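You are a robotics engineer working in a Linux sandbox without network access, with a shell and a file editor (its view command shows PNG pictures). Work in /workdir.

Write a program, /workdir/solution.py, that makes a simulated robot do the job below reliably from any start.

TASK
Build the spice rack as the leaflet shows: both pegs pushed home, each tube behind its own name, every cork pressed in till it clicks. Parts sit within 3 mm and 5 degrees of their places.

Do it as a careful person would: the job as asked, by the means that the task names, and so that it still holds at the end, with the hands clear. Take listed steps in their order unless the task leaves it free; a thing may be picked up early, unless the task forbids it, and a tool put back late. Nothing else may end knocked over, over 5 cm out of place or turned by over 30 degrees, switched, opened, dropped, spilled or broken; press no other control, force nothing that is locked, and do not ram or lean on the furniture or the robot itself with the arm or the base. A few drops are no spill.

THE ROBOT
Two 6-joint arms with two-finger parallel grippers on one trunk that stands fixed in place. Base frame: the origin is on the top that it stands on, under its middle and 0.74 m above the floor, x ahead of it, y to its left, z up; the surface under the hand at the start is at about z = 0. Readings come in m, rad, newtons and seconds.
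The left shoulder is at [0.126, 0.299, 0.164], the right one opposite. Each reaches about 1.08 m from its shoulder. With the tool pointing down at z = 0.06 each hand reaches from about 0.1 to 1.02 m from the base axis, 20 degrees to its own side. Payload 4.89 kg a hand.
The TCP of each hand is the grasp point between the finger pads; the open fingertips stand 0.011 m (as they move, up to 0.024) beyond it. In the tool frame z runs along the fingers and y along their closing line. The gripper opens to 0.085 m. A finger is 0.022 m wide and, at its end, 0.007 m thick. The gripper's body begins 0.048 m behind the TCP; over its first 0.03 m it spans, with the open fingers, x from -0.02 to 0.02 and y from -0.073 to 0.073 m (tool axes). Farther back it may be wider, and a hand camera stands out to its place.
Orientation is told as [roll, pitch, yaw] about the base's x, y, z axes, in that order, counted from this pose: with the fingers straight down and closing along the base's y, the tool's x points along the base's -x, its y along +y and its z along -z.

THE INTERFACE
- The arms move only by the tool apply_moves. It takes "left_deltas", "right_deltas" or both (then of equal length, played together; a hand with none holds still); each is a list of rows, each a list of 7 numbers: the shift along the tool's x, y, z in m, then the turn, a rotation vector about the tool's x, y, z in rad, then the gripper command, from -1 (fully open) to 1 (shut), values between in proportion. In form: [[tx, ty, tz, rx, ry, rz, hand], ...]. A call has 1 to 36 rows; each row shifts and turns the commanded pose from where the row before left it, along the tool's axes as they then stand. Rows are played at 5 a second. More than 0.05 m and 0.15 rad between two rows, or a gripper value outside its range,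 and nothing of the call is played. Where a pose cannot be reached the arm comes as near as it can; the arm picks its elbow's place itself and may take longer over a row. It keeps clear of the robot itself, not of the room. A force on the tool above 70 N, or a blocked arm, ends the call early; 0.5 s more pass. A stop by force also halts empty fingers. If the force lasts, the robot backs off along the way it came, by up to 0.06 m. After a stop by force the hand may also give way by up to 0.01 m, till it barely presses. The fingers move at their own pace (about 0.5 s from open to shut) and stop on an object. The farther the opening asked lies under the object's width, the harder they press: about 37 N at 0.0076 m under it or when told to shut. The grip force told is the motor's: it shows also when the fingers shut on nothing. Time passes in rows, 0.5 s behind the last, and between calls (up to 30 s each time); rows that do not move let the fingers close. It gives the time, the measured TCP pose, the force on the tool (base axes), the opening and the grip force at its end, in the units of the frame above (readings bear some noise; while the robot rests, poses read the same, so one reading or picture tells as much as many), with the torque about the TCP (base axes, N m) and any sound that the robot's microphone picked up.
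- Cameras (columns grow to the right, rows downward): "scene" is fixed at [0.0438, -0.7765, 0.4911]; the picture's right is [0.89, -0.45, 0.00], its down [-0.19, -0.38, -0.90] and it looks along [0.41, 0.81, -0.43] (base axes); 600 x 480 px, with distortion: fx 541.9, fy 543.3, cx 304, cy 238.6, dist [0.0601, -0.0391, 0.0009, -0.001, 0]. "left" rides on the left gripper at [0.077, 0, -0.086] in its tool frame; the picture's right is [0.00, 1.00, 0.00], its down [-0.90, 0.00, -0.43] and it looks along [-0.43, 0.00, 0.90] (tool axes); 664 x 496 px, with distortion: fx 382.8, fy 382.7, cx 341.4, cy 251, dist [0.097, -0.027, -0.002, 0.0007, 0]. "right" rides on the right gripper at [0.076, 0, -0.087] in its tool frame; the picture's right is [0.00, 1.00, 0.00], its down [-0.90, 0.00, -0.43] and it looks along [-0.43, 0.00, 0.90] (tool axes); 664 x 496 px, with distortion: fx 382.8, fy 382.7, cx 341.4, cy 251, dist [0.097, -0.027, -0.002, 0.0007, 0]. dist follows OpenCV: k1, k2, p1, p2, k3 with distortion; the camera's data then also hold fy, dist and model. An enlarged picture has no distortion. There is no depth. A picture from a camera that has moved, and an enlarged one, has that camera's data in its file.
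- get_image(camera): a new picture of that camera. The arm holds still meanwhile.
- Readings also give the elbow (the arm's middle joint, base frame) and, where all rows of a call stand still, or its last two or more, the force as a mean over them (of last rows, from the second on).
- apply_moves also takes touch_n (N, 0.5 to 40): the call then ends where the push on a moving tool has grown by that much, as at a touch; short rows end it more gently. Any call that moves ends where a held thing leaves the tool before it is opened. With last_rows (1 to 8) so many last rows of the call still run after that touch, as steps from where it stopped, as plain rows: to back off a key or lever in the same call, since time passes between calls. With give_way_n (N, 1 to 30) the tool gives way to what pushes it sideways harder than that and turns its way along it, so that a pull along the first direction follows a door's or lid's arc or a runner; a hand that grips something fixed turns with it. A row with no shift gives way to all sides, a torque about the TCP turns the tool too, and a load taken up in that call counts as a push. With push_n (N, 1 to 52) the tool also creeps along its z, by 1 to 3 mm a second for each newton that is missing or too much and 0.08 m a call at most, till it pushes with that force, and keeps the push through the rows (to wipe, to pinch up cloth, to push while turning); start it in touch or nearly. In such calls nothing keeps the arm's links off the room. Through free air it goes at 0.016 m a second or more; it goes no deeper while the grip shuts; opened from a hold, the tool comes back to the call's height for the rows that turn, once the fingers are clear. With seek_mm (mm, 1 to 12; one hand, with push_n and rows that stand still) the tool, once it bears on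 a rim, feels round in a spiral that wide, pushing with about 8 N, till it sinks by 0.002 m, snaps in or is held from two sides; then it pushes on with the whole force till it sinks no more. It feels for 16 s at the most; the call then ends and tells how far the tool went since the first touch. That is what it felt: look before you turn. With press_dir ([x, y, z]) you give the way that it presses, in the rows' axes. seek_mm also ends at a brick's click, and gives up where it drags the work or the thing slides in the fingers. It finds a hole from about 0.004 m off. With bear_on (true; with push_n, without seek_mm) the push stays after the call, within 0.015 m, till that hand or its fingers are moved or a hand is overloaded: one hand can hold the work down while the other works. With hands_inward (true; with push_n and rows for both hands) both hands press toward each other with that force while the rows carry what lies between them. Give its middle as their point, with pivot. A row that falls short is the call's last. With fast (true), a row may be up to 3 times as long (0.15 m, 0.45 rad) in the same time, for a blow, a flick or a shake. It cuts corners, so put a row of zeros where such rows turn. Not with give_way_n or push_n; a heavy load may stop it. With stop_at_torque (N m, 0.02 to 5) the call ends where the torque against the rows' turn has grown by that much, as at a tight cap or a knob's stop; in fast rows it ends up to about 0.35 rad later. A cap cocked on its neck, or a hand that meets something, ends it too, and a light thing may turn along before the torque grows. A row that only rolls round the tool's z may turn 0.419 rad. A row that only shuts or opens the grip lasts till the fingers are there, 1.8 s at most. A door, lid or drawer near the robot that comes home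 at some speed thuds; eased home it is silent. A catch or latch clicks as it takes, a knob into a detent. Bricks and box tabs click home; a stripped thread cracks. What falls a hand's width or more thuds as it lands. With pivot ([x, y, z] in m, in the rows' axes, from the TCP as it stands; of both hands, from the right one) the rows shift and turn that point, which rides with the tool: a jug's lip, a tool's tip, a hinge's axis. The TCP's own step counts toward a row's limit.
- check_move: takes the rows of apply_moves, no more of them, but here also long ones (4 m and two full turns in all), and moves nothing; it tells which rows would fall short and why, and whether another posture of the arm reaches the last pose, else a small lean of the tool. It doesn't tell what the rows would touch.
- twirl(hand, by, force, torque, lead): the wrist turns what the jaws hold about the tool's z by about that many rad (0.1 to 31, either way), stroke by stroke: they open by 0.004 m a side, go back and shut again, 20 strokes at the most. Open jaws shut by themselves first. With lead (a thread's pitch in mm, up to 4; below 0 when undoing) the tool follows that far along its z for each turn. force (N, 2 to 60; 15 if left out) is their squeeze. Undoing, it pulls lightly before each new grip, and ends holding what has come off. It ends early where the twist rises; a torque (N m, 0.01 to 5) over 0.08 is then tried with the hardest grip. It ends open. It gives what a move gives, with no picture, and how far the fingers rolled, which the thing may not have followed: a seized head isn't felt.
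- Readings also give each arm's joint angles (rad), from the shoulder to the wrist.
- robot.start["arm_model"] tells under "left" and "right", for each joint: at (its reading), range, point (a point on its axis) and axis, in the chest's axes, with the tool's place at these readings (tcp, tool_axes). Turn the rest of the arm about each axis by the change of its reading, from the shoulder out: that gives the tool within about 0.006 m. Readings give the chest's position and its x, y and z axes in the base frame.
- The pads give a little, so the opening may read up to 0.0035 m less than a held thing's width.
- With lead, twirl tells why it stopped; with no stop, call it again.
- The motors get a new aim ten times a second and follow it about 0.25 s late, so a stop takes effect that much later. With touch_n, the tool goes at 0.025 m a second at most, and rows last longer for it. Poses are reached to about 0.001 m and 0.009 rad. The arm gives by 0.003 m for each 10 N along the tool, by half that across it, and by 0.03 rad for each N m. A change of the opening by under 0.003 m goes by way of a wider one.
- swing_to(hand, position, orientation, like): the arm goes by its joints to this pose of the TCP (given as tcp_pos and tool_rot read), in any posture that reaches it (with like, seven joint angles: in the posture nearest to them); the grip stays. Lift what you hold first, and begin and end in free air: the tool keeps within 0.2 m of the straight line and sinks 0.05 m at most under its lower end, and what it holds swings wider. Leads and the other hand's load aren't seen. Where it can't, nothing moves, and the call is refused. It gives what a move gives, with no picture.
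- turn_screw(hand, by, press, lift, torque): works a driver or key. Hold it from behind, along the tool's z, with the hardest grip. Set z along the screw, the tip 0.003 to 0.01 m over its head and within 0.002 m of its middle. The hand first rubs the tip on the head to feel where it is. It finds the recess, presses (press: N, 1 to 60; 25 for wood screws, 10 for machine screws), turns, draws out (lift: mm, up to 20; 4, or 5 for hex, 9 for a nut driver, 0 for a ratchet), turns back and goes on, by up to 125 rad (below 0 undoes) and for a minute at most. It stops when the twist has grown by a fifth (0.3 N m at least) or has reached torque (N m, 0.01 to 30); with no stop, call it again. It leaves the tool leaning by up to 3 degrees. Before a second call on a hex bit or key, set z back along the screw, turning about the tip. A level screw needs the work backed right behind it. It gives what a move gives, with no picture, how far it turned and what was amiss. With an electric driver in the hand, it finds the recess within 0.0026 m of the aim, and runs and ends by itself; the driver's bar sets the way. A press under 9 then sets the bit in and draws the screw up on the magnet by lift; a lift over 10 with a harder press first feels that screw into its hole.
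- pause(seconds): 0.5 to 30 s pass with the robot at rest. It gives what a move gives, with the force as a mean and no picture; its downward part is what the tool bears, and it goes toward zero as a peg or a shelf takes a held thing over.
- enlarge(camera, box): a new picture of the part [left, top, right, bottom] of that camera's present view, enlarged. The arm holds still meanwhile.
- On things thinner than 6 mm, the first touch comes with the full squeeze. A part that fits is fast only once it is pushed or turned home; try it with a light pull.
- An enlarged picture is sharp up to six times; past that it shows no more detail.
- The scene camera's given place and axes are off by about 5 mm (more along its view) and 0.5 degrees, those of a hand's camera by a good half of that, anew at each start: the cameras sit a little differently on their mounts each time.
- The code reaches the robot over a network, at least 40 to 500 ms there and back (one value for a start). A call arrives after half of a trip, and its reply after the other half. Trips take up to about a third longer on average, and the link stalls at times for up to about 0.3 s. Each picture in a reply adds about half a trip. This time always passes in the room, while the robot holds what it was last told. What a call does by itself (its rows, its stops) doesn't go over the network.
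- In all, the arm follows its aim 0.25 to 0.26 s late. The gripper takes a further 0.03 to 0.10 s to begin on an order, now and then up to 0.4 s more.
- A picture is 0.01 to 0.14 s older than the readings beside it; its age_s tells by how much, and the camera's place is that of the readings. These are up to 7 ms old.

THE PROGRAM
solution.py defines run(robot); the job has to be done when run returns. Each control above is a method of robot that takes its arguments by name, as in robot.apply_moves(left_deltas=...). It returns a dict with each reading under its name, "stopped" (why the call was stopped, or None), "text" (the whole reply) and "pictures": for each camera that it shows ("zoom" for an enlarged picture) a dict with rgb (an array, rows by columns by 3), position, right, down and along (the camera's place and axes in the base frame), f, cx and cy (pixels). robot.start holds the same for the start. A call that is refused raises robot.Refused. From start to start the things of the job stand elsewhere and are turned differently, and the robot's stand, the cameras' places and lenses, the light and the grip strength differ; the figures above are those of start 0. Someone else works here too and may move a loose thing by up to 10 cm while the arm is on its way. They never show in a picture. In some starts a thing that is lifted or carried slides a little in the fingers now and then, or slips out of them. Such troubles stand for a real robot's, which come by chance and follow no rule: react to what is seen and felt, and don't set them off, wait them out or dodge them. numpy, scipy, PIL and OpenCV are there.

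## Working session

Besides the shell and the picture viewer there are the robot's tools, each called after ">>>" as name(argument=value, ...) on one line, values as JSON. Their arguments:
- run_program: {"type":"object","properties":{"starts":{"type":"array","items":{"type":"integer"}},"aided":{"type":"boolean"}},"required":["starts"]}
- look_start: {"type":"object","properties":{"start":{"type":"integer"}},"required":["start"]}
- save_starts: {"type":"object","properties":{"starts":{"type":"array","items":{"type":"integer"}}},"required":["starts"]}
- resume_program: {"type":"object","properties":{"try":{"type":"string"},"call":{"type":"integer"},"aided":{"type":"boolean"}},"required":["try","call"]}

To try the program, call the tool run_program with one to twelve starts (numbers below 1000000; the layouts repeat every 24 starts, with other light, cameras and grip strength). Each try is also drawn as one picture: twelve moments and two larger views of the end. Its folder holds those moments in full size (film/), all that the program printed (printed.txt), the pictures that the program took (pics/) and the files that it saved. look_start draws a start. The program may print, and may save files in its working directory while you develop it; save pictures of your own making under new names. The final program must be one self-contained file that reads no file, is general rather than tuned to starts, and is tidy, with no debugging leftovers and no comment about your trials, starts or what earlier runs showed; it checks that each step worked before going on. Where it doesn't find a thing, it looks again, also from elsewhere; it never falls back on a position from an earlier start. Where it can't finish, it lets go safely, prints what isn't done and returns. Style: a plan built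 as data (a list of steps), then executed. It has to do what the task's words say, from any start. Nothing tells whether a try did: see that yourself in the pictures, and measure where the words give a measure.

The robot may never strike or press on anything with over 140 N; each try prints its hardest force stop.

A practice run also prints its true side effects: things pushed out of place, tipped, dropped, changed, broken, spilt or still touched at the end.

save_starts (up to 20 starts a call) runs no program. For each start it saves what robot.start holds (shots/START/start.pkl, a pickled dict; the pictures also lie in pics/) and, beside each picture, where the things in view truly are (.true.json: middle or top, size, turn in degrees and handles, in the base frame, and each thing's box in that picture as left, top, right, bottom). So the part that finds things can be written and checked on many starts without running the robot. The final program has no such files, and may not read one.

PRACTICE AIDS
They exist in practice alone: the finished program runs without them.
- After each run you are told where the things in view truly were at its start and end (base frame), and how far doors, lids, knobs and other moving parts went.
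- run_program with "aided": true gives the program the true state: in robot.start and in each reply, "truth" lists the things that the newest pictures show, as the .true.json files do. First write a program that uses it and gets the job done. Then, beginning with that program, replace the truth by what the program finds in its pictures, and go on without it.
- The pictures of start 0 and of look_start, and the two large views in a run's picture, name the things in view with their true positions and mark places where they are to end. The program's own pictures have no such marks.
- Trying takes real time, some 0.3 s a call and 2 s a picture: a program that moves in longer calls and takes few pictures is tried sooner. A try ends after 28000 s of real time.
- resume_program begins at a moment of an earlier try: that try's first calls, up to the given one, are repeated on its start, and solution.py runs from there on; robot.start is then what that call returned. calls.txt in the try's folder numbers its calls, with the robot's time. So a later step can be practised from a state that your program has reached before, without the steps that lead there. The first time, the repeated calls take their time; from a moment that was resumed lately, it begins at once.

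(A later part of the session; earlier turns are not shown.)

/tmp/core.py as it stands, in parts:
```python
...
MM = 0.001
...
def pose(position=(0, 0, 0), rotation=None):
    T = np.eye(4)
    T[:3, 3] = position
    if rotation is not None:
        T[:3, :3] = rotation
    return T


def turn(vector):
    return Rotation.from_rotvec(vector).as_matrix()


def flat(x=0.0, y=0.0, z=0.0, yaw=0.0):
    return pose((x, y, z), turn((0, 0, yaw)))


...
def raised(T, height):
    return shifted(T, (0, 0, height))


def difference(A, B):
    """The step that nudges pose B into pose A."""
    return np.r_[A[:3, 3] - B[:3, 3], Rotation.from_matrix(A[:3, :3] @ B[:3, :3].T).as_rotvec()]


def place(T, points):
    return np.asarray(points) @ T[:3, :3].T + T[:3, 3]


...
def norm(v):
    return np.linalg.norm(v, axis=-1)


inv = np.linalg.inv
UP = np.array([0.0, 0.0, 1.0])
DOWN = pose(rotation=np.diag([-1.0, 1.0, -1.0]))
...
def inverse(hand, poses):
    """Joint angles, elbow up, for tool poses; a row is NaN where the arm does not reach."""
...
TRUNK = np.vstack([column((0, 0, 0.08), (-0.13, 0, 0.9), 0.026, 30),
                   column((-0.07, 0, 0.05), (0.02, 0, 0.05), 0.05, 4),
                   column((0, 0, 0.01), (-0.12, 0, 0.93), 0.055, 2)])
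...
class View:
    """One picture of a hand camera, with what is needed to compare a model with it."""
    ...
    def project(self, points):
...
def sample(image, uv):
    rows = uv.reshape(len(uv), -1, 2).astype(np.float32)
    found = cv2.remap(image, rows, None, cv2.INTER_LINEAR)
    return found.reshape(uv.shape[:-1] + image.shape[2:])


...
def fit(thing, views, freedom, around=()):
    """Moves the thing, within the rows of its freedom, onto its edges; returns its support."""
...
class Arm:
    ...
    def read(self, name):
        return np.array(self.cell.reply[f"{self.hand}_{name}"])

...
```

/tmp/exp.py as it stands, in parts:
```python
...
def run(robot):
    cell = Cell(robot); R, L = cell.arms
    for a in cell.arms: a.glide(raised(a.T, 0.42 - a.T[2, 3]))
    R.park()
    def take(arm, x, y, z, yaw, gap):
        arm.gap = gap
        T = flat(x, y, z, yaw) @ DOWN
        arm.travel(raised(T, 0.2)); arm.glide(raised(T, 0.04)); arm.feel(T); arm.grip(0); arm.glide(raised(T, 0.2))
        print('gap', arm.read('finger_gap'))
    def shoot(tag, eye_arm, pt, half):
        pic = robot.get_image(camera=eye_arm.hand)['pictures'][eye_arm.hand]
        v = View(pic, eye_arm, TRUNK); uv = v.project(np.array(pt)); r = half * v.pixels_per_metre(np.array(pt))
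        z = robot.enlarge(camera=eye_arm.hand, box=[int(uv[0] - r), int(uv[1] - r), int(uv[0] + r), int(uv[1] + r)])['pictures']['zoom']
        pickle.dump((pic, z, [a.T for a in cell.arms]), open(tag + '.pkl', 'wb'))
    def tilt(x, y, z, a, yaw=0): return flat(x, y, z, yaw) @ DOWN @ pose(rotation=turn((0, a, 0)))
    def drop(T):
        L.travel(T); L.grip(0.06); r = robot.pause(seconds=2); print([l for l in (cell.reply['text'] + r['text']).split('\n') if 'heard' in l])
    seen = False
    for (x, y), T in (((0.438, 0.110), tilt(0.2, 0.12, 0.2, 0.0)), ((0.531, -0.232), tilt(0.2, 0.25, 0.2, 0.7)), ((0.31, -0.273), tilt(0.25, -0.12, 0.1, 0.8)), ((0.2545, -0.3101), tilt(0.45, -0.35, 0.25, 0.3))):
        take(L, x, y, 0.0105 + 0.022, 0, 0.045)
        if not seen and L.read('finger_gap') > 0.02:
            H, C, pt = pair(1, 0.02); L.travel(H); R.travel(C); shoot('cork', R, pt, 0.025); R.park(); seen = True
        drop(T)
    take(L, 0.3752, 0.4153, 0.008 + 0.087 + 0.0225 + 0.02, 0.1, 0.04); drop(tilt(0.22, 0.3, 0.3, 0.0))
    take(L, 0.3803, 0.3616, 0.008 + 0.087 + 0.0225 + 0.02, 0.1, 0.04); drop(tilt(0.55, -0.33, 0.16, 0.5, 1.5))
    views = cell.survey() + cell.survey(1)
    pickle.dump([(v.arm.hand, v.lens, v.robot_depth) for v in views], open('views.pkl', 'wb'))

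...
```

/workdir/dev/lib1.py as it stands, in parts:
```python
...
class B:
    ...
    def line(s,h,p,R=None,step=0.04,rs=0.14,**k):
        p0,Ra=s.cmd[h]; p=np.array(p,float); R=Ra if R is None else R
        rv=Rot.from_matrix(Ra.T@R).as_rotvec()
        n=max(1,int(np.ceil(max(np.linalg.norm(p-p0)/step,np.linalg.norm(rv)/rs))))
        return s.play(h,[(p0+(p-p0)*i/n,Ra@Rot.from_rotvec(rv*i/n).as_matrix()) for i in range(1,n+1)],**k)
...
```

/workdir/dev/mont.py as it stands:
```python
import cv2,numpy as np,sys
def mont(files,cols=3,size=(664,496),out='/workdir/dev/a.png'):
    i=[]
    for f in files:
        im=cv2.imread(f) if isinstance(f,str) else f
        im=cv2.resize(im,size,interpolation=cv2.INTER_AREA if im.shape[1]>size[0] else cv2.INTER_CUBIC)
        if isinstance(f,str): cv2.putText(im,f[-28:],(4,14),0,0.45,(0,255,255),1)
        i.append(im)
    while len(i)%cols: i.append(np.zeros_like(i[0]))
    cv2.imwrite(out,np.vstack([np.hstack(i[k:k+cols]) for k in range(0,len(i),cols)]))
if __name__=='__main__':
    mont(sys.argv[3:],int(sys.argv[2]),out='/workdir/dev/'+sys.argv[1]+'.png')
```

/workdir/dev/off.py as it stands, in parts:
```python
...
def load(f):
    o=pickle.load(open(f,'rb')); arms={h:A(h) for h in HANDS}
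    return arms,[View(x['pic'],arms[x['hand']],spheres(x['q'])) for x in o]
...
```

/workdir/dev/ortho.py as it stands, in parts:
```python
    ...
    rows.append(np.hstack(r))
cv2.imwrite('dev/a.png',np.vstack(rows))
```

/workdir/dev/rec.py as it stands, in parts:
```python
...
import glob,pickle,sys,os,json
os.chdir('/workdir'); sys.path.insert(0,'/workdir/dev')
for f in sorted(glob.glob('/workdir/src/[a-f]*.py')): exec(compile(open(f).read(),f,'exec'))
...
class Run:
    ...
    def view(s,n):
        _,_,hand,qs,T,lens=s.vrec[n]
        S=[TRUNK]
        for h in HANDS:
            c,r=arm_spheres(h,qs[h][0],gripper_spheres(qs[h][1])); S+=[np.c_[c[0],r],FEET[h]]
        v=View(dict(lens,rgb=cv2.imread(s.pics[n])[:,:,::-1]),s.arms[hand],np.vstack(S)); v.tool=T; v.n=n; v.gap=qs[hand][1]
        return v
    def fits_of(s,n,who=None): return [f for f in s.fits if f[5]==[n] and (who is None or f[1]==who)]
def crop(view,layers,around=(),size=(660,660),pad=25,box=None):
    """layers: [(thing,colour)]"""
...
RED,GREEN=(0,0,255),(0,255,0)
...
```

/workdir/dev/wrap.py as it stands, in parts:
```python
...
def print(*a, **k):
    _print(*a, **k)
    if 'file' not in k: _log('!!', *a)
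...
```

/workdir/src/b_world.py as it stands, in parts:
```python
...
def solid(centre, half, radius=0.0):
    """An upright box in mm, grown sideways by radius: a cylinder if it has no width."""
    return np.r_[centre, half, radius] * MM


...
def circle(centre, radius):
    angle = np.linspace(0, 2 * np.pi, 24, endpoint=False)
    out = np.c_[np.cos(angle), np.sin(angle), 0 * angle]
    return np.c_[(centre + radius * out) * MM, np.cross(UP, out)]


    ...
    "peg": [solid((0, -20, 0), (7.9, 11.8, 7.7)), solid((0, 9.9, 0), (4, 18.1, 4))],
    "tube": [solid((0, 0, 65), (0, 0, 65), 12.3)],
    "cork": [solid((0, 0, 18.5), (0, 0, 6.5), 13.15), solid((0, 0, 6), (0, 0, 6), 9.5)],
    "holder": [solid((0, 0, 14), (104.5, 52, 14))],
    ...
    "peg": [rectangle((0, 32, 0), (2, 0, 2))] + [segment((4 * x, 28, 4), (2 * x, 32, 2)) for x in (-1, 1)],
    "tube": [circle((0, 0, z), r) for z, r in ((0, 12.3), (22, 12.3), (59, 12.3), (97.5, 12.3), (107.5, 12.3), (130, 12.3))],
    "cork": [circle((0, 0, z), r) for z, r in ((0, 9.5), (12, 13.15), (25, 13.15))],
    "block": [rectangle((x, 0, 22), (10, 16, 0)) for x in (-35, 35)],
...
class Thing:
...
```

```bash
cd /workdir; sed -i 's/tilt(0.45, -0.35, 0.25, 0.3)/tilt(0.52, -0.2, 0.3, 0.3)/; s/tilt(0.55, -0.33, 0.16, 0.5, 1.5)/tilt(0.5, -0.3, 0.16, 0.0)/' /tmp/exp.py; sed -i 's/L.travel(T); L.grip(0.06)/L.travel(raised(T, 0)); L.grip(0.06)/' /tmp/exp.py; cat /tmp/core.py /tmp/exp.py > solution.py
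python3 - <<'E'
exec(open('/workdir/solution.py').read())
def tilt(x, y, z, a, yaw=0): return flat(x, y, z, yaw) @ DOWN @ pose(rotation=turn((0, a, 0)))
print(inverse('left',[tilt(0.52,-.2,.3,.3),tilt(.5,-.3,.16,0),tilt(.22,.3,.3,0)]).round(2))
E
cat > /tmp/v7.py <<'E'
import sys; sys.path.insert(0,'/workdir/dev')
from rec import *
class A: mount=np.zeros(6)
p,z,Ts=pickle.load(open(f'runs/022_start0/cork.pkl','rb'))
z=dict(z,fy=z['f'],dist=[0]*5); v=View(z,A,TRUNK); H=Ts[1]
T=H@pose((0,0,0.0325))@pose(rotation=turn((0,np.pi,0)))
eye=place(inv(T),v.eye); u=np.r_[eye[:2]/norm(eye[:2]),0]; w=np.cross(UP,u)
zs=np.arange(30,-5,-1/30); xs=np.arange(-20,20,1/30)
P=zs[:,None,None]*UP+xs[None,:,None]*w
im=np.clip(sample(v.rgb,v.project(place(T,P*MM)))[:,:,::-1]*1.6,0,255).astype(np.uint8).copy()
for k in range(-4,30,2): y=int((30-k)*30); cv2.line(im,(0,y),(60,y),(0,255,0),1); cv2.putText(im,str(k),(0,y-3),0,0.5,(0,255,0))
for k in range(-18,20,2): x=int((k+20)*30); cv2.line(im,(x,1000),(x,1050),(0,255,0),1); cv2.putText(im,str(k),(x+2,1040),0,0.5,(0,255,0))
cv2.imwrite('dev/a.png',im)
E
python3 /tmp/v7.py
```

```text
[[ 0.7   0.93  0.29  0.98  1.38  0.67]
 [ 0.86  0.93  0.68  1.61  1.57  0.86]
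 [-0.09 -0.88  2.17  1.29  1.57 -0.09]]
```

View /workdir/dev/a.png

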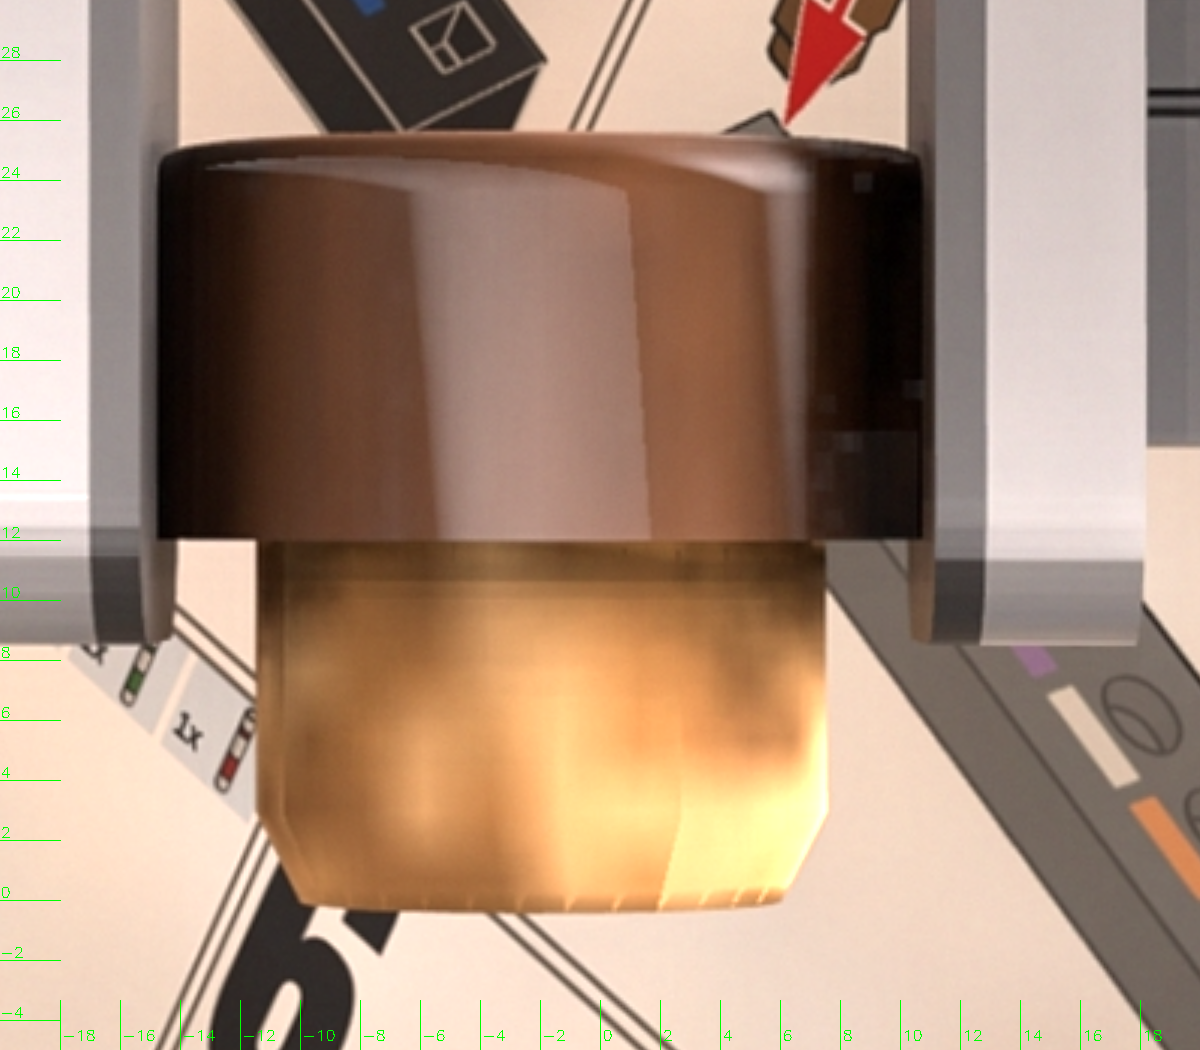

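```bash
cd /workdir; sed -i 's/tilt(0.52, -0.2, 0.3, 0.3)/tilt(0.5, -0.16, 0.25, -0.3)/; s/seen = False/seen = True/' /tmp/exp.py; cat /tmp/core.py /tmp/exp.py > solution.py
python3 - <<'E'
exec(open('/workdir/solution.py').read())
def tilt(x, y, z, a, yaw=0): return flat(x, y, z, yaw) @ DOWN @ pose(rotation=turn((0, a, 0)))
print(inverse('left',[tilt(0.5,-.16,.25,-.3)]).round(2))
E
```

```text
[[0.81 0.47 1.31 1.99 1.79 0.79]]
```

>>> run_program(starts=[0])

```text
start 0: the program ran to its end; ended at 202 s after 86 calls; force stops 0; side effects: none; picture: runs/023_start0/film.png
truly, at the start (base frame, m): slate plinth middle [0.29, 0.102, 0.012], turned -89.0 degrees; oak upright middle [0.318, -0.203, 0.051], turned 105.0 degrees; walnut peg middle [0.472, 0.208, 0.008], turned 157.0 degrees; oak upright middle [0.305, -0.389, 0.051], turned -29.0 degrees; walnut peg middle [0.459, -0.06, 0.008], turned -107.0 degrees; oak rail middle [0.38, 0.086, 0.007], turned -91.0 degrees; red pepper tube middle [0.376, 0.415, 0.073], turned -84.0 degrees; oregano tube middle [0.431, 0.447, 0.073], turned -84.0 degrees; turmeric tube middle [0.371, 0.469, 0.073], turned -84.0 degrees; cajun tube middle [0.426, 0.501, 0.073], turned -84.0 degrees; garlic tube middle [0.365, 0.522, 0.073], turned -84.0 degrees; cayenne tube middle [0.381, 0.361, 0.073], turned -84.0 degrees; curry tube middle [0.436, 0.394, 0.073], turned -84.0 degrees; cork stopper middle [0.438, 0.11, 0.013], turned 73.0 degrees; cork stopper middle [0.531, -0.232, 0.013], turned 41.0 degrees; cork stopper middle [0.31, -0.273, 0.013], turned -142.0 degrees
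truly, at the end (base frame, m): slate plinth middle [0.29, 0.102, 0.012], turned -89.0 degrees; oak upright middle [0.318, -0.203, 0.051], turned 105.0 degrees; walnut peg middle [0.472, 0.208, 0.008], turned 157.0 degrees; oak upright middle [0.305, -0.389, 0.051], turned -29.0 degrees; walnut peg middle [0.459, -0.06, 0.008], turned -107.0 degrees; oak rail middle [0.38, 0.086, 0.007], turned -91.0 degrees; red pepper tube middle [0.22, 0.301, 0.065], turned -90.0 degrees; oregano tube middle [0.431, 0.447, 0.073], turned -84.0 degrees; turmeric tube middle [0.37, 0.469, 0.073], turned -84.0 degrees; cajun tube middle [0.426, 0.501, 0.073], turned -84.0 degrees; garlic tube middle [0.365, 0.522, 0.073], turned -84.0 degrees; cayenne tube middle [0.497, -0.299, 0.065], turned -91.0 degrees; curry tube middle [0.436, 0.394, 0.073], turned -84.0 degrees; cork stopper middle [0.197, 0.286, 0.013], turned -73.0 degrees; cork stopper middle [0.295, 0.263, 0.032], turned 47.0 degrees; cork stopper middle [0.282, -0.113, 0.013], turned -3.0 degrees
gap 0.027
['heard: thudtime_s: 28.6']
gap 0.0268
['heard: thudtime_s: 49.6']
gap 0.0269
['heard: thudtime_s: 69.8']
gap 0.0
[]
gap 0.0247
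['heard: thudtime_s: 108.2']
gap 0.0249
[]
```

```bash
cd /workdir; python3 - <<'E'
import pickle,cv2,sys,numpy as np
sys.path.insert(0,'dev'); from mont import mont
v=pickle.load(open('runs/023_start0/views.pkl','rb'))
print(len(v))
mont([np.ascontiguousarray(v[i][1]['rgb'][:,:,::-1]) for i in (0,1,3,4,6,7)],3,(660,496))
E
```

```text
16
```

View /workdir/dev/a.png

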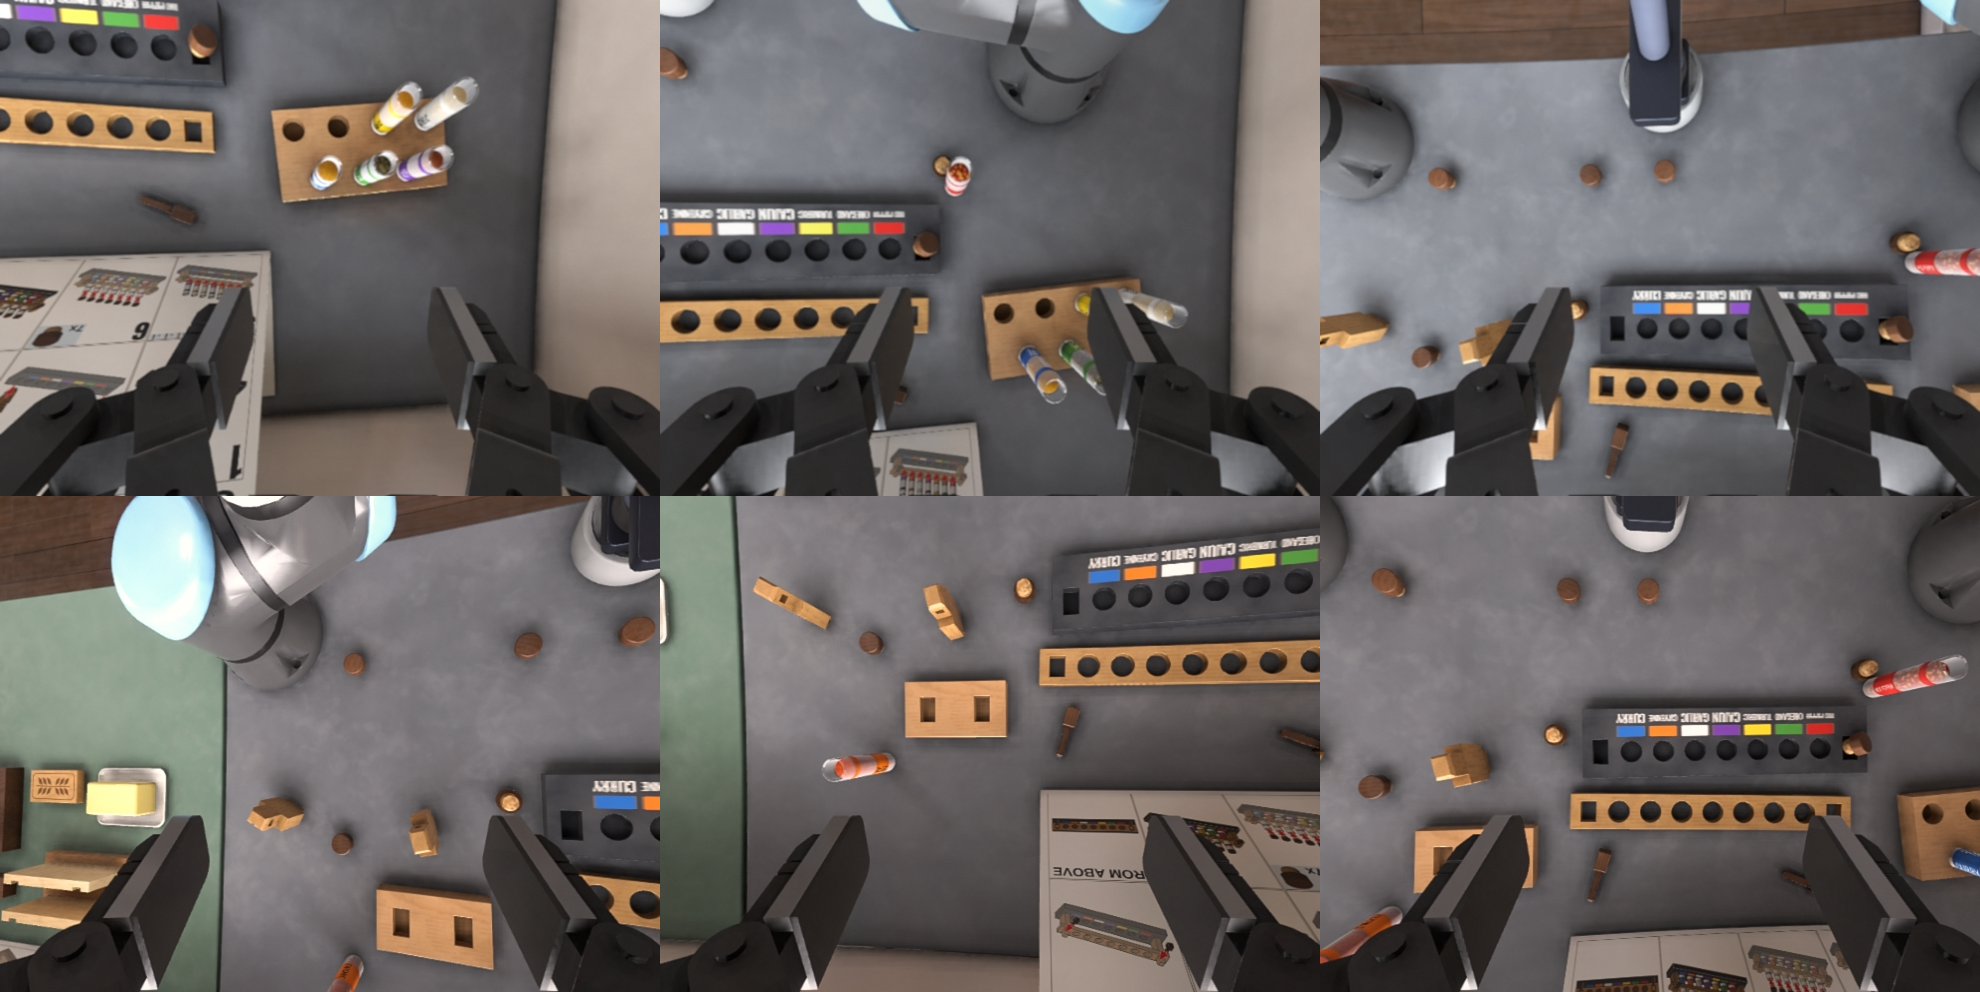

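```bash
cd /workdir; sed -n '/== cork 4/,/== cork 6/p' runs/018_start0/log.txt | cut -c1-250 | grep -v "fit stands"; for s in 0 1 2; do echo; grep -E "^== cork|snap|short|pushed" runs/018_start$s/log.txt | sed -n '/== cork 1/,$p' | cut -c1-90 | tr '\n' '|' | sed 's/|==/\n==/g; s/  */ /g'; done
```

```text
== cork 4 call 462 t=991
pick cork  at [ 254.5 -310.1   12.2] left cost 0.2 lean 0 call 462
   fit pick cork v[85] s=0.77 d=[ 1.2 -1.5  0.   0.   0.   0. ]
   call 466 t=1001 left pick F=[0.3 0.2 0.1] gap=0.0427
   call 468 t=1005 left pick F=[ 0.7  1.4 -0.1] gap=0.0265
   fit measure_hold cork v[86] s=0.40 d=[ 0.6 -0.5  0.   0.   0.   0. ]
   fit measure_hold cork v[86] s=0.58 d=[  -1.6   -0.5    2.3   -0.  -154.9   -0. ]
   fit measure_hold cork v[86] s=0.59 d=[  -1.6   -0.5   -5.8   -0.  -157.1    0. ]
   HOLD cork v86 [  -1.6   -0.5    2.2   -0.  -157.1    0. ]
   rail on plinth 0.84 0.77 [-0.5 -0.3]
   fit follow_rack rail v[86] s=0.77 d=[ 0.4 -0.3 -0.   0.  -0.   1.2]
   fit measure_seat tube v[86] s=0.73 d=[-0.1  0.3  0.   7.2 -6.3 -0.1]
   call 472 t=1015 left lead_in F=[0.6 0.  0.5] gap=0.0265
   call 477 t=1022 left lead_in F=[ 0.8 -1.3  3.9] gap=0.0265
   short -0.8
   fit follow_rack rail v[87] s=0.77 d=[-0.4 -0.  -0.1  0.2 -0.  -1.6]
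   out 1.5
   call 482 t=1031 left push_home F=[0.4 0.4 0.5] gap=0.0
   call 483 t=1034 left push_home F=[-0.1  0.5  2.6] gap=0.0
   pushed True
   fit follow_rack rail v[88] s=0.77 d=[ 0.3  0.2 -0.   0.   0.   1. ]
   out 0.9
== cork 5 call 486 t=1037
pick cork  at [108.6 -93.6  12.2] left cost 0.4 lean 0 call 486
   fit pick cork v[89] s=0.70 d=[ 1.4 -0.6 -0.   0.   0.   0. ]
   call 490 t=1046 left pick F=[-0.3 -0.6  0.4] gap=0.0425
   call 492 t=1050 left pick F=[-1.   0.2  0.6] gap=0.0264
   fit measure_hold cork v[90] s=0.44 d=[ 0.3 -0.4 -0.   0.   0.   0. ]
   fit measure_hold cork v[90] s=0.54 d=[  -1.3   -0.4    1.2   -0.  -183.5    0. ]
   fit measure_hold cork v[90] s=0.53 d=[  -1.7   -0.5   -6.1   -0.  -160.7    0. ]
   HOLD cork v90 [  -1.3   -0.4    1.2   -0.  -183.5    0. ]
   rail on plinth 0.86 0.76 [-0.5 -0.3]
   fit follow_rack rail v[90] s=0.76 d=[ 0.2 -0.5  0.  -0.  -0.  -0.2]
   fit measure_seat tube v[90] s=0.65 d=[-0.3  0.1  0.   5.8 11.9 -0. ]
   call 496 t=1059 left lead_in F=[ 0.2  0.3 -0.5] gap=0.0264
   call 501 t=1066 left lead_in F=[-0.7 -1.2  2.5] gap=0.0264
   short 0.2
   fit follow_rack rail v[91] s=0.81 d=[-0.3  0.2 -0.1  0.1 -0.  -0.3]
   out 1.5
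   call 506 t=1076 left push_home F=[-0.7  0.8  0.1] gap=0.0
   call 507 t=1078 left push_home F=[-0.1  0.   1.9] gap=0.0
   pushed True
   fit follow_rack rail v[92] s=0.75 d=[-0.   0.3 -0.  -0.  -0.  -0.2]
   out -0.2
== cork 6 call 510 t=1082

== cork 1 call 390 t=853| short 0.8| call 411 t=895 left push_home F=[0.5 0.1 3.9] gap=0.0002 heard: snap| pushed True
== cork 2 call 414 t=898| short -0.4| call 435 t=942 left push_home F=[-0.2 -0.3 5.9] gap=0.0 heard: snap| pushed True
== cork 3 call 438 t=945| short -1.4| call 459 t=988 left push_home F=[0.4 0.2 3.3] gap=0.0001 heard: snap| pushed True
== cork 4 call 462 t=991| short -0.8| pushed True
== cork 5 call 486 t=1037| short 0.2| pushed True
== cork 6 call 510 t=1082| short 6.8| call 531 t=1124 left push_home F=[-0.6 -0.4 5.7] gap=0.0 heard: snap| pushed True
== cork 7 call 534 t=1127| short -1.3| call 555 t=1170 left push_home F=[1.2 0.9 5.1] gap=0.0001 heard: snap| pushed True|
== cork 1 call 432 t=882| call 447 t=910 left lead_in F=[-0.2 0.1 0. ] gap=0.0267 heard: snap| short -0.6
== cork 2 call 450 t=913| call 479 t=974 right lead_in F=[-0.9 -0.7 13.9] gap=0.027 heard: snap| short 4.7
== cork 3 call 482 t=977| short 3.6| call 503 t=1017 right push_home F=[ 0.6 -0.6 4.2] gap=0.0002 heard: snap| pushed True
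== cork 4 call 506 t=1020| short -1.2| call 527 t=1059 right push_home F=[-0.2 0.3 3.1] gap=0.0 heard: snap| pushed True
== cork 5 call 530 t=1062| short -1.9| call 552 t=1107 left push_home F=[-0.4 0.3 6.4] gap=0.0001 heard: snap| pushed True
== cork 6 call 555 t=1110| short -0.2| call 575 t=1148 left push_home F=[-0.2 0.3 3.5] gap=0.0001 heard: snap| pushed True
== cork 7 call 578 t=1151|!! cork 7: the left arm fell short of a pose|!! cork 7: the left arm fell short of a pose| short 13.9|
== cork 1 call 491 t=896| short 5.6| call 512 t=934 left push_home F=[-1. 0.2 3.4] gap=0.0001 heard: snap| pushed True
== cork 2 call 515 t=937| short -0.9| call 536 t=973 left push_home F=[-0.4 0.7 8.8] gap=0.0001 heard: snap| pushed True
== cork 3 call 539 t=976| short -0.9| call 560 t=1013 left push_home F=[-0.3 0. 3.4] gap=0.0002 heard: snap| pushed True
== cork 4 call 563 t=1016| short -1.6| call 585 t=1061 right push_home F=[ 0.3 -0.7 4.6] gap=0.0001 heard: snap| pushed True
== cork 5 call 588 t=1064| short -1.6| call 609 t=1102 right push_home F=[ 0.1 -0.2 5.4] gap=0.0001 heard: snap| pushed True
== cork 6 call 612 t=1105| short -0.7| call 633 t=1144 right push_home F=[-0.3 0. 5.2] gap=0.0 heard: snap| pushed True
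== cork 7 call 636 t=1147| short 3.4| call 659 t=1195 left push_home F=[ 0. -1.1 4.3] gap=0.0001 heard: snap| pushed True|
```

```bash
cd /workdir; python3 - <<'E'
p='src/b_world.py'; s=open(p).read()
s=s.replace('''    "tube": [solid((0, 0, 65), (0, 0, 65), 12.3)],
    "cork": [solid((0, 0, 18.5), (0, 0, 6.5), 13.15), solid((0, 0, 6), (0, 0, 6), 9.5)],''','''    "tube": [solid((0, 0, 66.5), (0, 0, 63), 12.5), solid((0, 0, 1.75), (0, 0, 1.75), 9.5)],
    "cork": [solid((0, 0, 18.4), (0, 0, 6.4), 12.85), solid((0, 0, 7.5), (0, 0, 4.5), 9.5)],''')
s=s.replace('''    "tube": [circle((0, 0, z), r) for z, r in ((0, 12.3), (22, 12.3), (59, 12.3), (97.5, 12.3), (107.5, 12.3), (130, 12.3))],
    "cork": [circle((0, 0, z), r) for z, r in ((0, 9.5), (12, 13.15), (25, 13.15))],''','''    "tube": [circle((0, 0, z), 12.6) for z in (3.5, 23, 59.2, 97.7, 108.2)] + [circle((0, 0, 129.8), 12.2)],
    "cork": [circle((0, 0, z), r) for z, r in ((0, 8), (12, 12.85), (24.8, 12.7))],''')
s=s.replace(', solid((0, 0, 1.75), (0, 0, 1.75), 9.5)]',']')
open(p,'w').write(s)
E
cat > /tmp/v8.py <<'E'
import sys; sys.path.insert(0,'/workdir/dev')
from rec import *
kind=sys.argv[1]
for name in ('018_start0','018_start1','018_start2'):
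    r=Run(name); seen=set()
    for f in r.fits:
        if f[1]=='measure_hold' and f[2]==kind and f[5][0] not in seen:
            n=f[5][0]; seen.add(n); v=r.view(n); tool=v.tool; T=f[3]; others=[Thing(k,t) for k,t in f[8]]
            x,y,z=tool[:3,:3].T; lever=T[:3,3]-place(tool,(0,0,0.015))
            freedom=np.array([0.03*np.r_[np.cross(y,lever),y],np.r_[0.003*x,0,0,0],np.r_[0.001*y,0,0,0],np.r_[0.004*z,0,0,0]])
            out=[]
            for fr,sl in ((freedom[1:3],0),(freedom[:3],0),(freedom[[0,3,1,2]],0),(freedom[[0,3,1,2]],0.008)):
                t=Thing(kind,raised(T,-sl)); s=fit(t,[v],fr,others); d=difference(inv(tool)@t.T,inv(tool)@T)
                out.append(f'{s:.2f} {d[0]*1e3:5.1f}{d[1]*1e3:5.1f}{d[2]*1e3:5.1f}{d[4]*1e3:5.0f}')
            print(name[-1],f'v{n:3d}',' | '.join(out))
E
python3 /tmp/v8.py tube; python3 /tmp/v8.py cork; for s in 0 1 2; do grep -E "^== tube|HOLD tube|short" runs/018_start$s/log.txt | sed -n '/== tube 1/,$p' | grep -v '!!' | awk '/HOLD/{printf "%s ",$3} /short/{printf "%s | ",$2}' | cut -c1-200; echo; done
```

```text
0 v 34 0.77  -0.5  1.1 -0.0    0 | 0.78  -0.7  1.1 -0.0   -3 | 0.75  -1.2  0.9  1.9    3 | 0.74  -1.9  0.7  5.0   15
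0 v 37 0.76  -1.0 -0.8 -0.0    0 | 0.77  -1.6 -0.7 -0.0   -9 | 0.77  -1.5 -0.7 -0.4  -10 | 0.76  -1.9 -0.7  1.1   -5
0 v 40 0.68  -0.7  1.4  0.0    0 | 0.68  -0.6  1.4  0.0    4 | 0.70  -1.8  1.3  4.1    8 | 0.70  -1.8  1.3  4.1    8
0 v 41 0.73   0.6 -0.5  0.0    0 | 0.74   0.2 -0.5 -0.0   -5 | 0.74   0.2 -0.5  0.3   -3 | 0.72  -0.4 -0.7  3.0    6
0 v 58 0.74  -0.2 -0.7  0.0    0 | 0.74  -0.6 -0.7 -0.0   -6 | 0.74  -0.6 -0.7  0.0   -5 | 0.69  -1.2 -0.6  2.0    0
0 v 61 0.68  -0.4 -0.9  0.0    0 | 0.69  -0.9 -0.9  0.0   -5 | 0.68  -0.8 -0.9 -0.6   -8 | 0.62  -1.7 -0.6  3.0    4
0 v 64 0.77  -0.7 -0.5  0.0    0 | 0.77  -1.0 -0.5 -0.0   -3 | 0.77  -1.0 -0.5 -0.1   -4 | 0.77  -1.3 -0.4  1.1   -1
0 v 71 0.75  -0.6 -0.3  0.0    0 | 0.74  -0.8 -0.3 -0.0   -3 | 0.74  -0.9 -0.2  0.3   -2 | 0.73  -2.1  0.1  4.3   11
1 v 35 0.58   0.2  0.7  0.0    0 | 0.59   0.0  0.7  0.0   -4 | 0.62  -1.2  0.8  4.6   13 | 0.61  -1.5  0.8  5.6   17
1 v 36 0.75   0.5  0.8  0.0    0 | 0.75   0.1  0.8  0.0   -4 | 0.74   0.6  0.8 -1.2   -5 | 0.65  -1.0  0.5  4.6   15
1 v 39 0.52  -0.1  0.7  0.0    0 | 0.51  -0.6  0.7  0.0   -5 | 0.56  -1.7  0.6  4.8   13 | 0.57  -2.0  0.6  6.1   18
1 v 59 0.66   0.9  0.9  0.0    0 | 0.64   0.8  0.8  0.0    1 | 0.65   0.7  1.1 -0.3   -6 | 0.62  -0.7  0.7  4.8   11
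1 v 60 0.69   0.3  0.8  0.0    0 | 0.69  -0.1  0.8 -0.0   -5 | 0.69  -0.0  0.8 -0.3   -6 | 0.71  -0.4  0.8  1.0   -4
1 v 63 0.68   0.5  1.0 -0.0    0 | 0.67   0.6  1.0  0.0    3 | 0.61  -0.1  0.8  1.9    5 | 0.56  -1.1  0.4  5.4   21
1 v 67 0.46   0.2  0.9  0.0    0 | 0.46   0.2  0.8  0.0    3 | 0.52  -0.9  0.8  4.1   14 | 0.53  -1.4  0.8  5.7   18
1 v 70 0.71   0.7  1.3  0.0    0 | 0.71   0.6  1.2 -0.0   -0 | 0.62  -0.4  0.9  3.3   10 | 0.62  -0.8  0.7  5.1   19
1 v 71 0.69   0.4  0.8  0.0    0 | 0.70   0.0  0.8  0.0   -5 | 0.71  -0.3  0.8  0.6   -6 | 0.70  -0.4  0.8  1.3   -4
1 v 75 0.70   0.2  1.3  0.0    0 | 0.72   0.2  1.3 -0.0   -1 | 0.61  -0.7  1.0  3.1   10 | 0.59  -1.3  0.8  5.0   15
2 v 34 0.62   2.6  0.7  0.0    0 | 0.69   2.0  0.5  0.0  -22 | 0.72   1.0  0.6  2.9  -22 | 0.76  -0.8  1.0  8.7   -6
2 v 37 0.77  -0.5  0.8  0.0    0 | 0.77  -1.1  0.8  0.0   -6 | 0.78  -1.1  0.8  0.3   -5 | 0.71  -2.0  0.6  4.0    9
2 v 40 0.78  -0.3  0.5  0.0    0 | 0.79  -0.7  0.5 -0.0   -5 | 0.79  -0.6  0.5 -0.2   -6 | 0.79  -0.7  0.5  0.3   -5
2 v 60 0.81  -0.4  1.2  0.0    0 | 0.80  -0.4  1.2 -0.0    3 | 0.81  -0.8  1.2  0.1   -5 | 0.76  -1.2  1.2  1.8    2
2 v 63 0.77  -0.9  1.1  0.0    0 | 0.78  -1.3  1.1  0.0   -4 | 0.78  -1.2  1.1 -0.4   -6 | 0.77  -1.5  1.1  0.1   -6
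2 v 83 0.76  -0.8  0.7  0.0    0 | 0.76  -1.3  0.7 -0.0   -6 | 0.77  -1.3  0.7 -0.1   -7 | 0.76  -1.3  0.7 -0.0   -7
2 v 86 0.79  -0.5  0.7  0.0    0 | 0.79  -0.8  0.7  0.0   -2 | 0.79  -1.0  0.7 -0.0   -6 | 0.80  -1.1  0.7  0.1   -7
0 v 74 0.60  -0.8 -0.1  0.0    0 | 0.59  -0.9 -0.1  0.0   -6 | 0.56   0.3 -0.0 -1.8  -12 | 0.57  -1.2 -0.5  0.8  -12
0 v 78 0.57  -0.5 -0.3  0.0    0 | 0.57  -0.8 -0.3  0.0  -21 | 0.56  -0.5 -0.3 -0.3  -16 | 0.56  -0.6 -0.3 -0.2  -17
0 v 82 0.57   0.0 -0.3  0.0    0 | 0.62  -0.4 -0.4  0.0  -27 | 0.62  -0.1 -0.4 -0.5  -27 | 0.63  -0.2 -0.4 -0.4  -27
0 v 86 0.60   0.3 -0.4  0.0    0 | 0.62  -0.0 -0.5 -0.0  -24 | 0.62   0.4 -0.5 -0.6  -24 | 0.61   0.2 -0.4 -0.2   -8
0 v 90 0.55  -0.0 -0.5  0.0    0 | 0.59  -0.4 -0.5  0.0  -30 | 0.59   0.3 -0.4 -1.2  -33 | 0.58   0.2 -0.4 -0.8  -20
0 v 94 0.64  -0.9 -0.8  0.0    0 | 0.64  -0.9 -0.9  0.0   -1 | 0.64  -0.8 -0.9 -0.2    0 | 0.63  -1.2 -0.9  0.0  -19
0 v 98 0.58   1.3 -0.9  0.0    0 | 0.59   1.1 -0.9  0.0  -18 | 0.58   1.9 -0.8 -1.1  -15 | 0.59   0.4 -1.2  0.7  -14
1 v 78 0.61  -2.1  0.6  0.0    0 | 0.63  -2.0  0.7  0.0   17 | 0.62  -2.9  0.7  1.2   14 | 0.60  -3.0  0.6  1.0  -16
1 v 85 0.55  -0.7  0.2  0.0    0 | 0.65  -1.2  0.3  0.0  -30 | 0.66  -0.8  0.3 -0.7  -33 | 0.67  -1.0  0.3 -0.6  -38
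1 v 88 0.53  -1.4  0.3  0.0    0 | 0.65  -1.7  0.3 -0.1  -34 | 0.67  -1.1  0.4 -1.0  -38 | 0.67  -1.3  0.4 -0.8  -40
1 v 92 0.56  -1.2  0.2 -0.0    0 | 0.67  -1.7  0.2  0.0  -35 | 0.67  -0.8  0.3 -1.4  -38 | 0.67  -0.9  0.3 -1.3  -40
1 v 96 0.55  -1.1  0.8  0.0    0 | 0.54  -0.8  0.9  0.0   23 | 0.58  -2.4  1.0  1.9   23 | 0.57  -2.8  0.5  2.2    6
1 v100 0.63  -2.5  0.8  0.0    0 | 0.63  -2.2  0.9  0.1   29 | 0.63  -2.2  0.9  0.1   28 | 0.38  -3.9  0.3  3.3  -16
1 v104 0.12  -1.0  0.1  0.0    0 | 0.12  -0.8  0.0 -0.1    6 | 0.12  -1.0 -0.1 -0.0    7 | 0.07   0.8 -0.7  5.7    1
2 v 89 0.51  -1.6  0.5  0.0    0 | 0.52  -1.5  0.6  0.0   -0 | 0.55  -3.0  0.7  2.0    1 | 0.55  -3.1  0.5  2.2  -31
2 v 93 0.47  -0.6  0.8  0.0    0 | 0.48  -0.6  0.8  0.0   -1 | 0.53  -0.6  1.1  0.1  -15 | 0.47  -1.2  0.9  0.9   -1
2 v 97 0.54  -0.4  1.1  0.0    0 | 0.54  -0.6  1.1  0.0  -13 | 0.50  -0.9  1.0  0.4   -5 | 0.52  -1.7  0.4  0.9  -14
2 v101 0.54   0.2  0.5  0.0    0 | 0.55   0.2  0.5 -0.0   -4 | 0.55   0.0  0.5  0.2   -4 | 0.56  -0.4  0.5  0.6   -5
2 v105 0.61  -0.5  0.6  0.0    0 | 0.61  -0.5  0.6  0.0   -3 | 0.60  -0.2  0.5 -0.4    1 | 0.60  -0.2  0.5 -0.4    0
2 v109 0.61   0.2  0.6  0.0    0 | 0.61   0.1  0.6 -0.0   -2 | 0.62   0.4  0.6 -0.2    0 | 0.61   0.0  0.6  0.1   -1
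2 v113 0.61  -0.7  1.0  0.0    0 | 0.62  -1.0  1.0  0.0  -19 | 0.61  -1.2  1.0  0.2  -22 | 0.63  -1.4  1.1  0.4  -27
v34 -0.3 | v37 0.7 | v40 6.4 | v41 0.2 | v58 0.0 | v61 0.4 | v64 3.2 | v71 -0.1 | 0.8 | -0.4 | -1.4 | -0.8 | 0.2 | 6.8 | -1.3 | 

v35 6.8 | v36 -0.1 | v39 4.4 | v59 5.6 | v60 0.2 | v63 4.7 | v67 -0.7 | v70 6.1 | v71 -0.1 | v75 -2.1 | -0.6 | 4.7 | 3.6 | -1.2 | -1.9 | -0.2 | 13.9 | 

v34 -0.3 | v37 0.0 | v40 -0.1 | v60 -0.1 | v63 2.7 | v83 0.7 | v86 0.2 | 5.6 | -0.9 | -0.9 | -1.6 | -1.6 | -0.7 | 3.4 | 
```

```bash
cd /workdir; cat > /tmp/v9.py <<'E'
import sys; sys.path.insert(0,'/workdir/dev')
from rec import *
r=Run('018_start1'); ims=[]
for n in (35,39,67,70):
    f=r.fits_of(n,'measure_hold')[0]; v=r.view(n); tool=v.tool; T=f[3]; others=[Thing(k,t) for k,t in f[8]]
    x,y,z=tool[:3,:3].T; lever=T[:3,3]-place(tool,(0,0,0.015))
    freedom=np.array([0.03*np.r_[np.cross(y,lever),y],np.r_[0.003*x,0,0,0],np.r_[0.001*y,0,0,0],np.r_[0.004*z,0,0,0]])
    t=Thing('tube',T); fit(t,[v],freedom[:3],others)
    ims.append(crop(v,[(t,GREEN)],[],size=(490,1100),pad=10))
mont(ims,4,(490,1100))
E
python3 /tmp/v9.py
```

```text
(no output)
```

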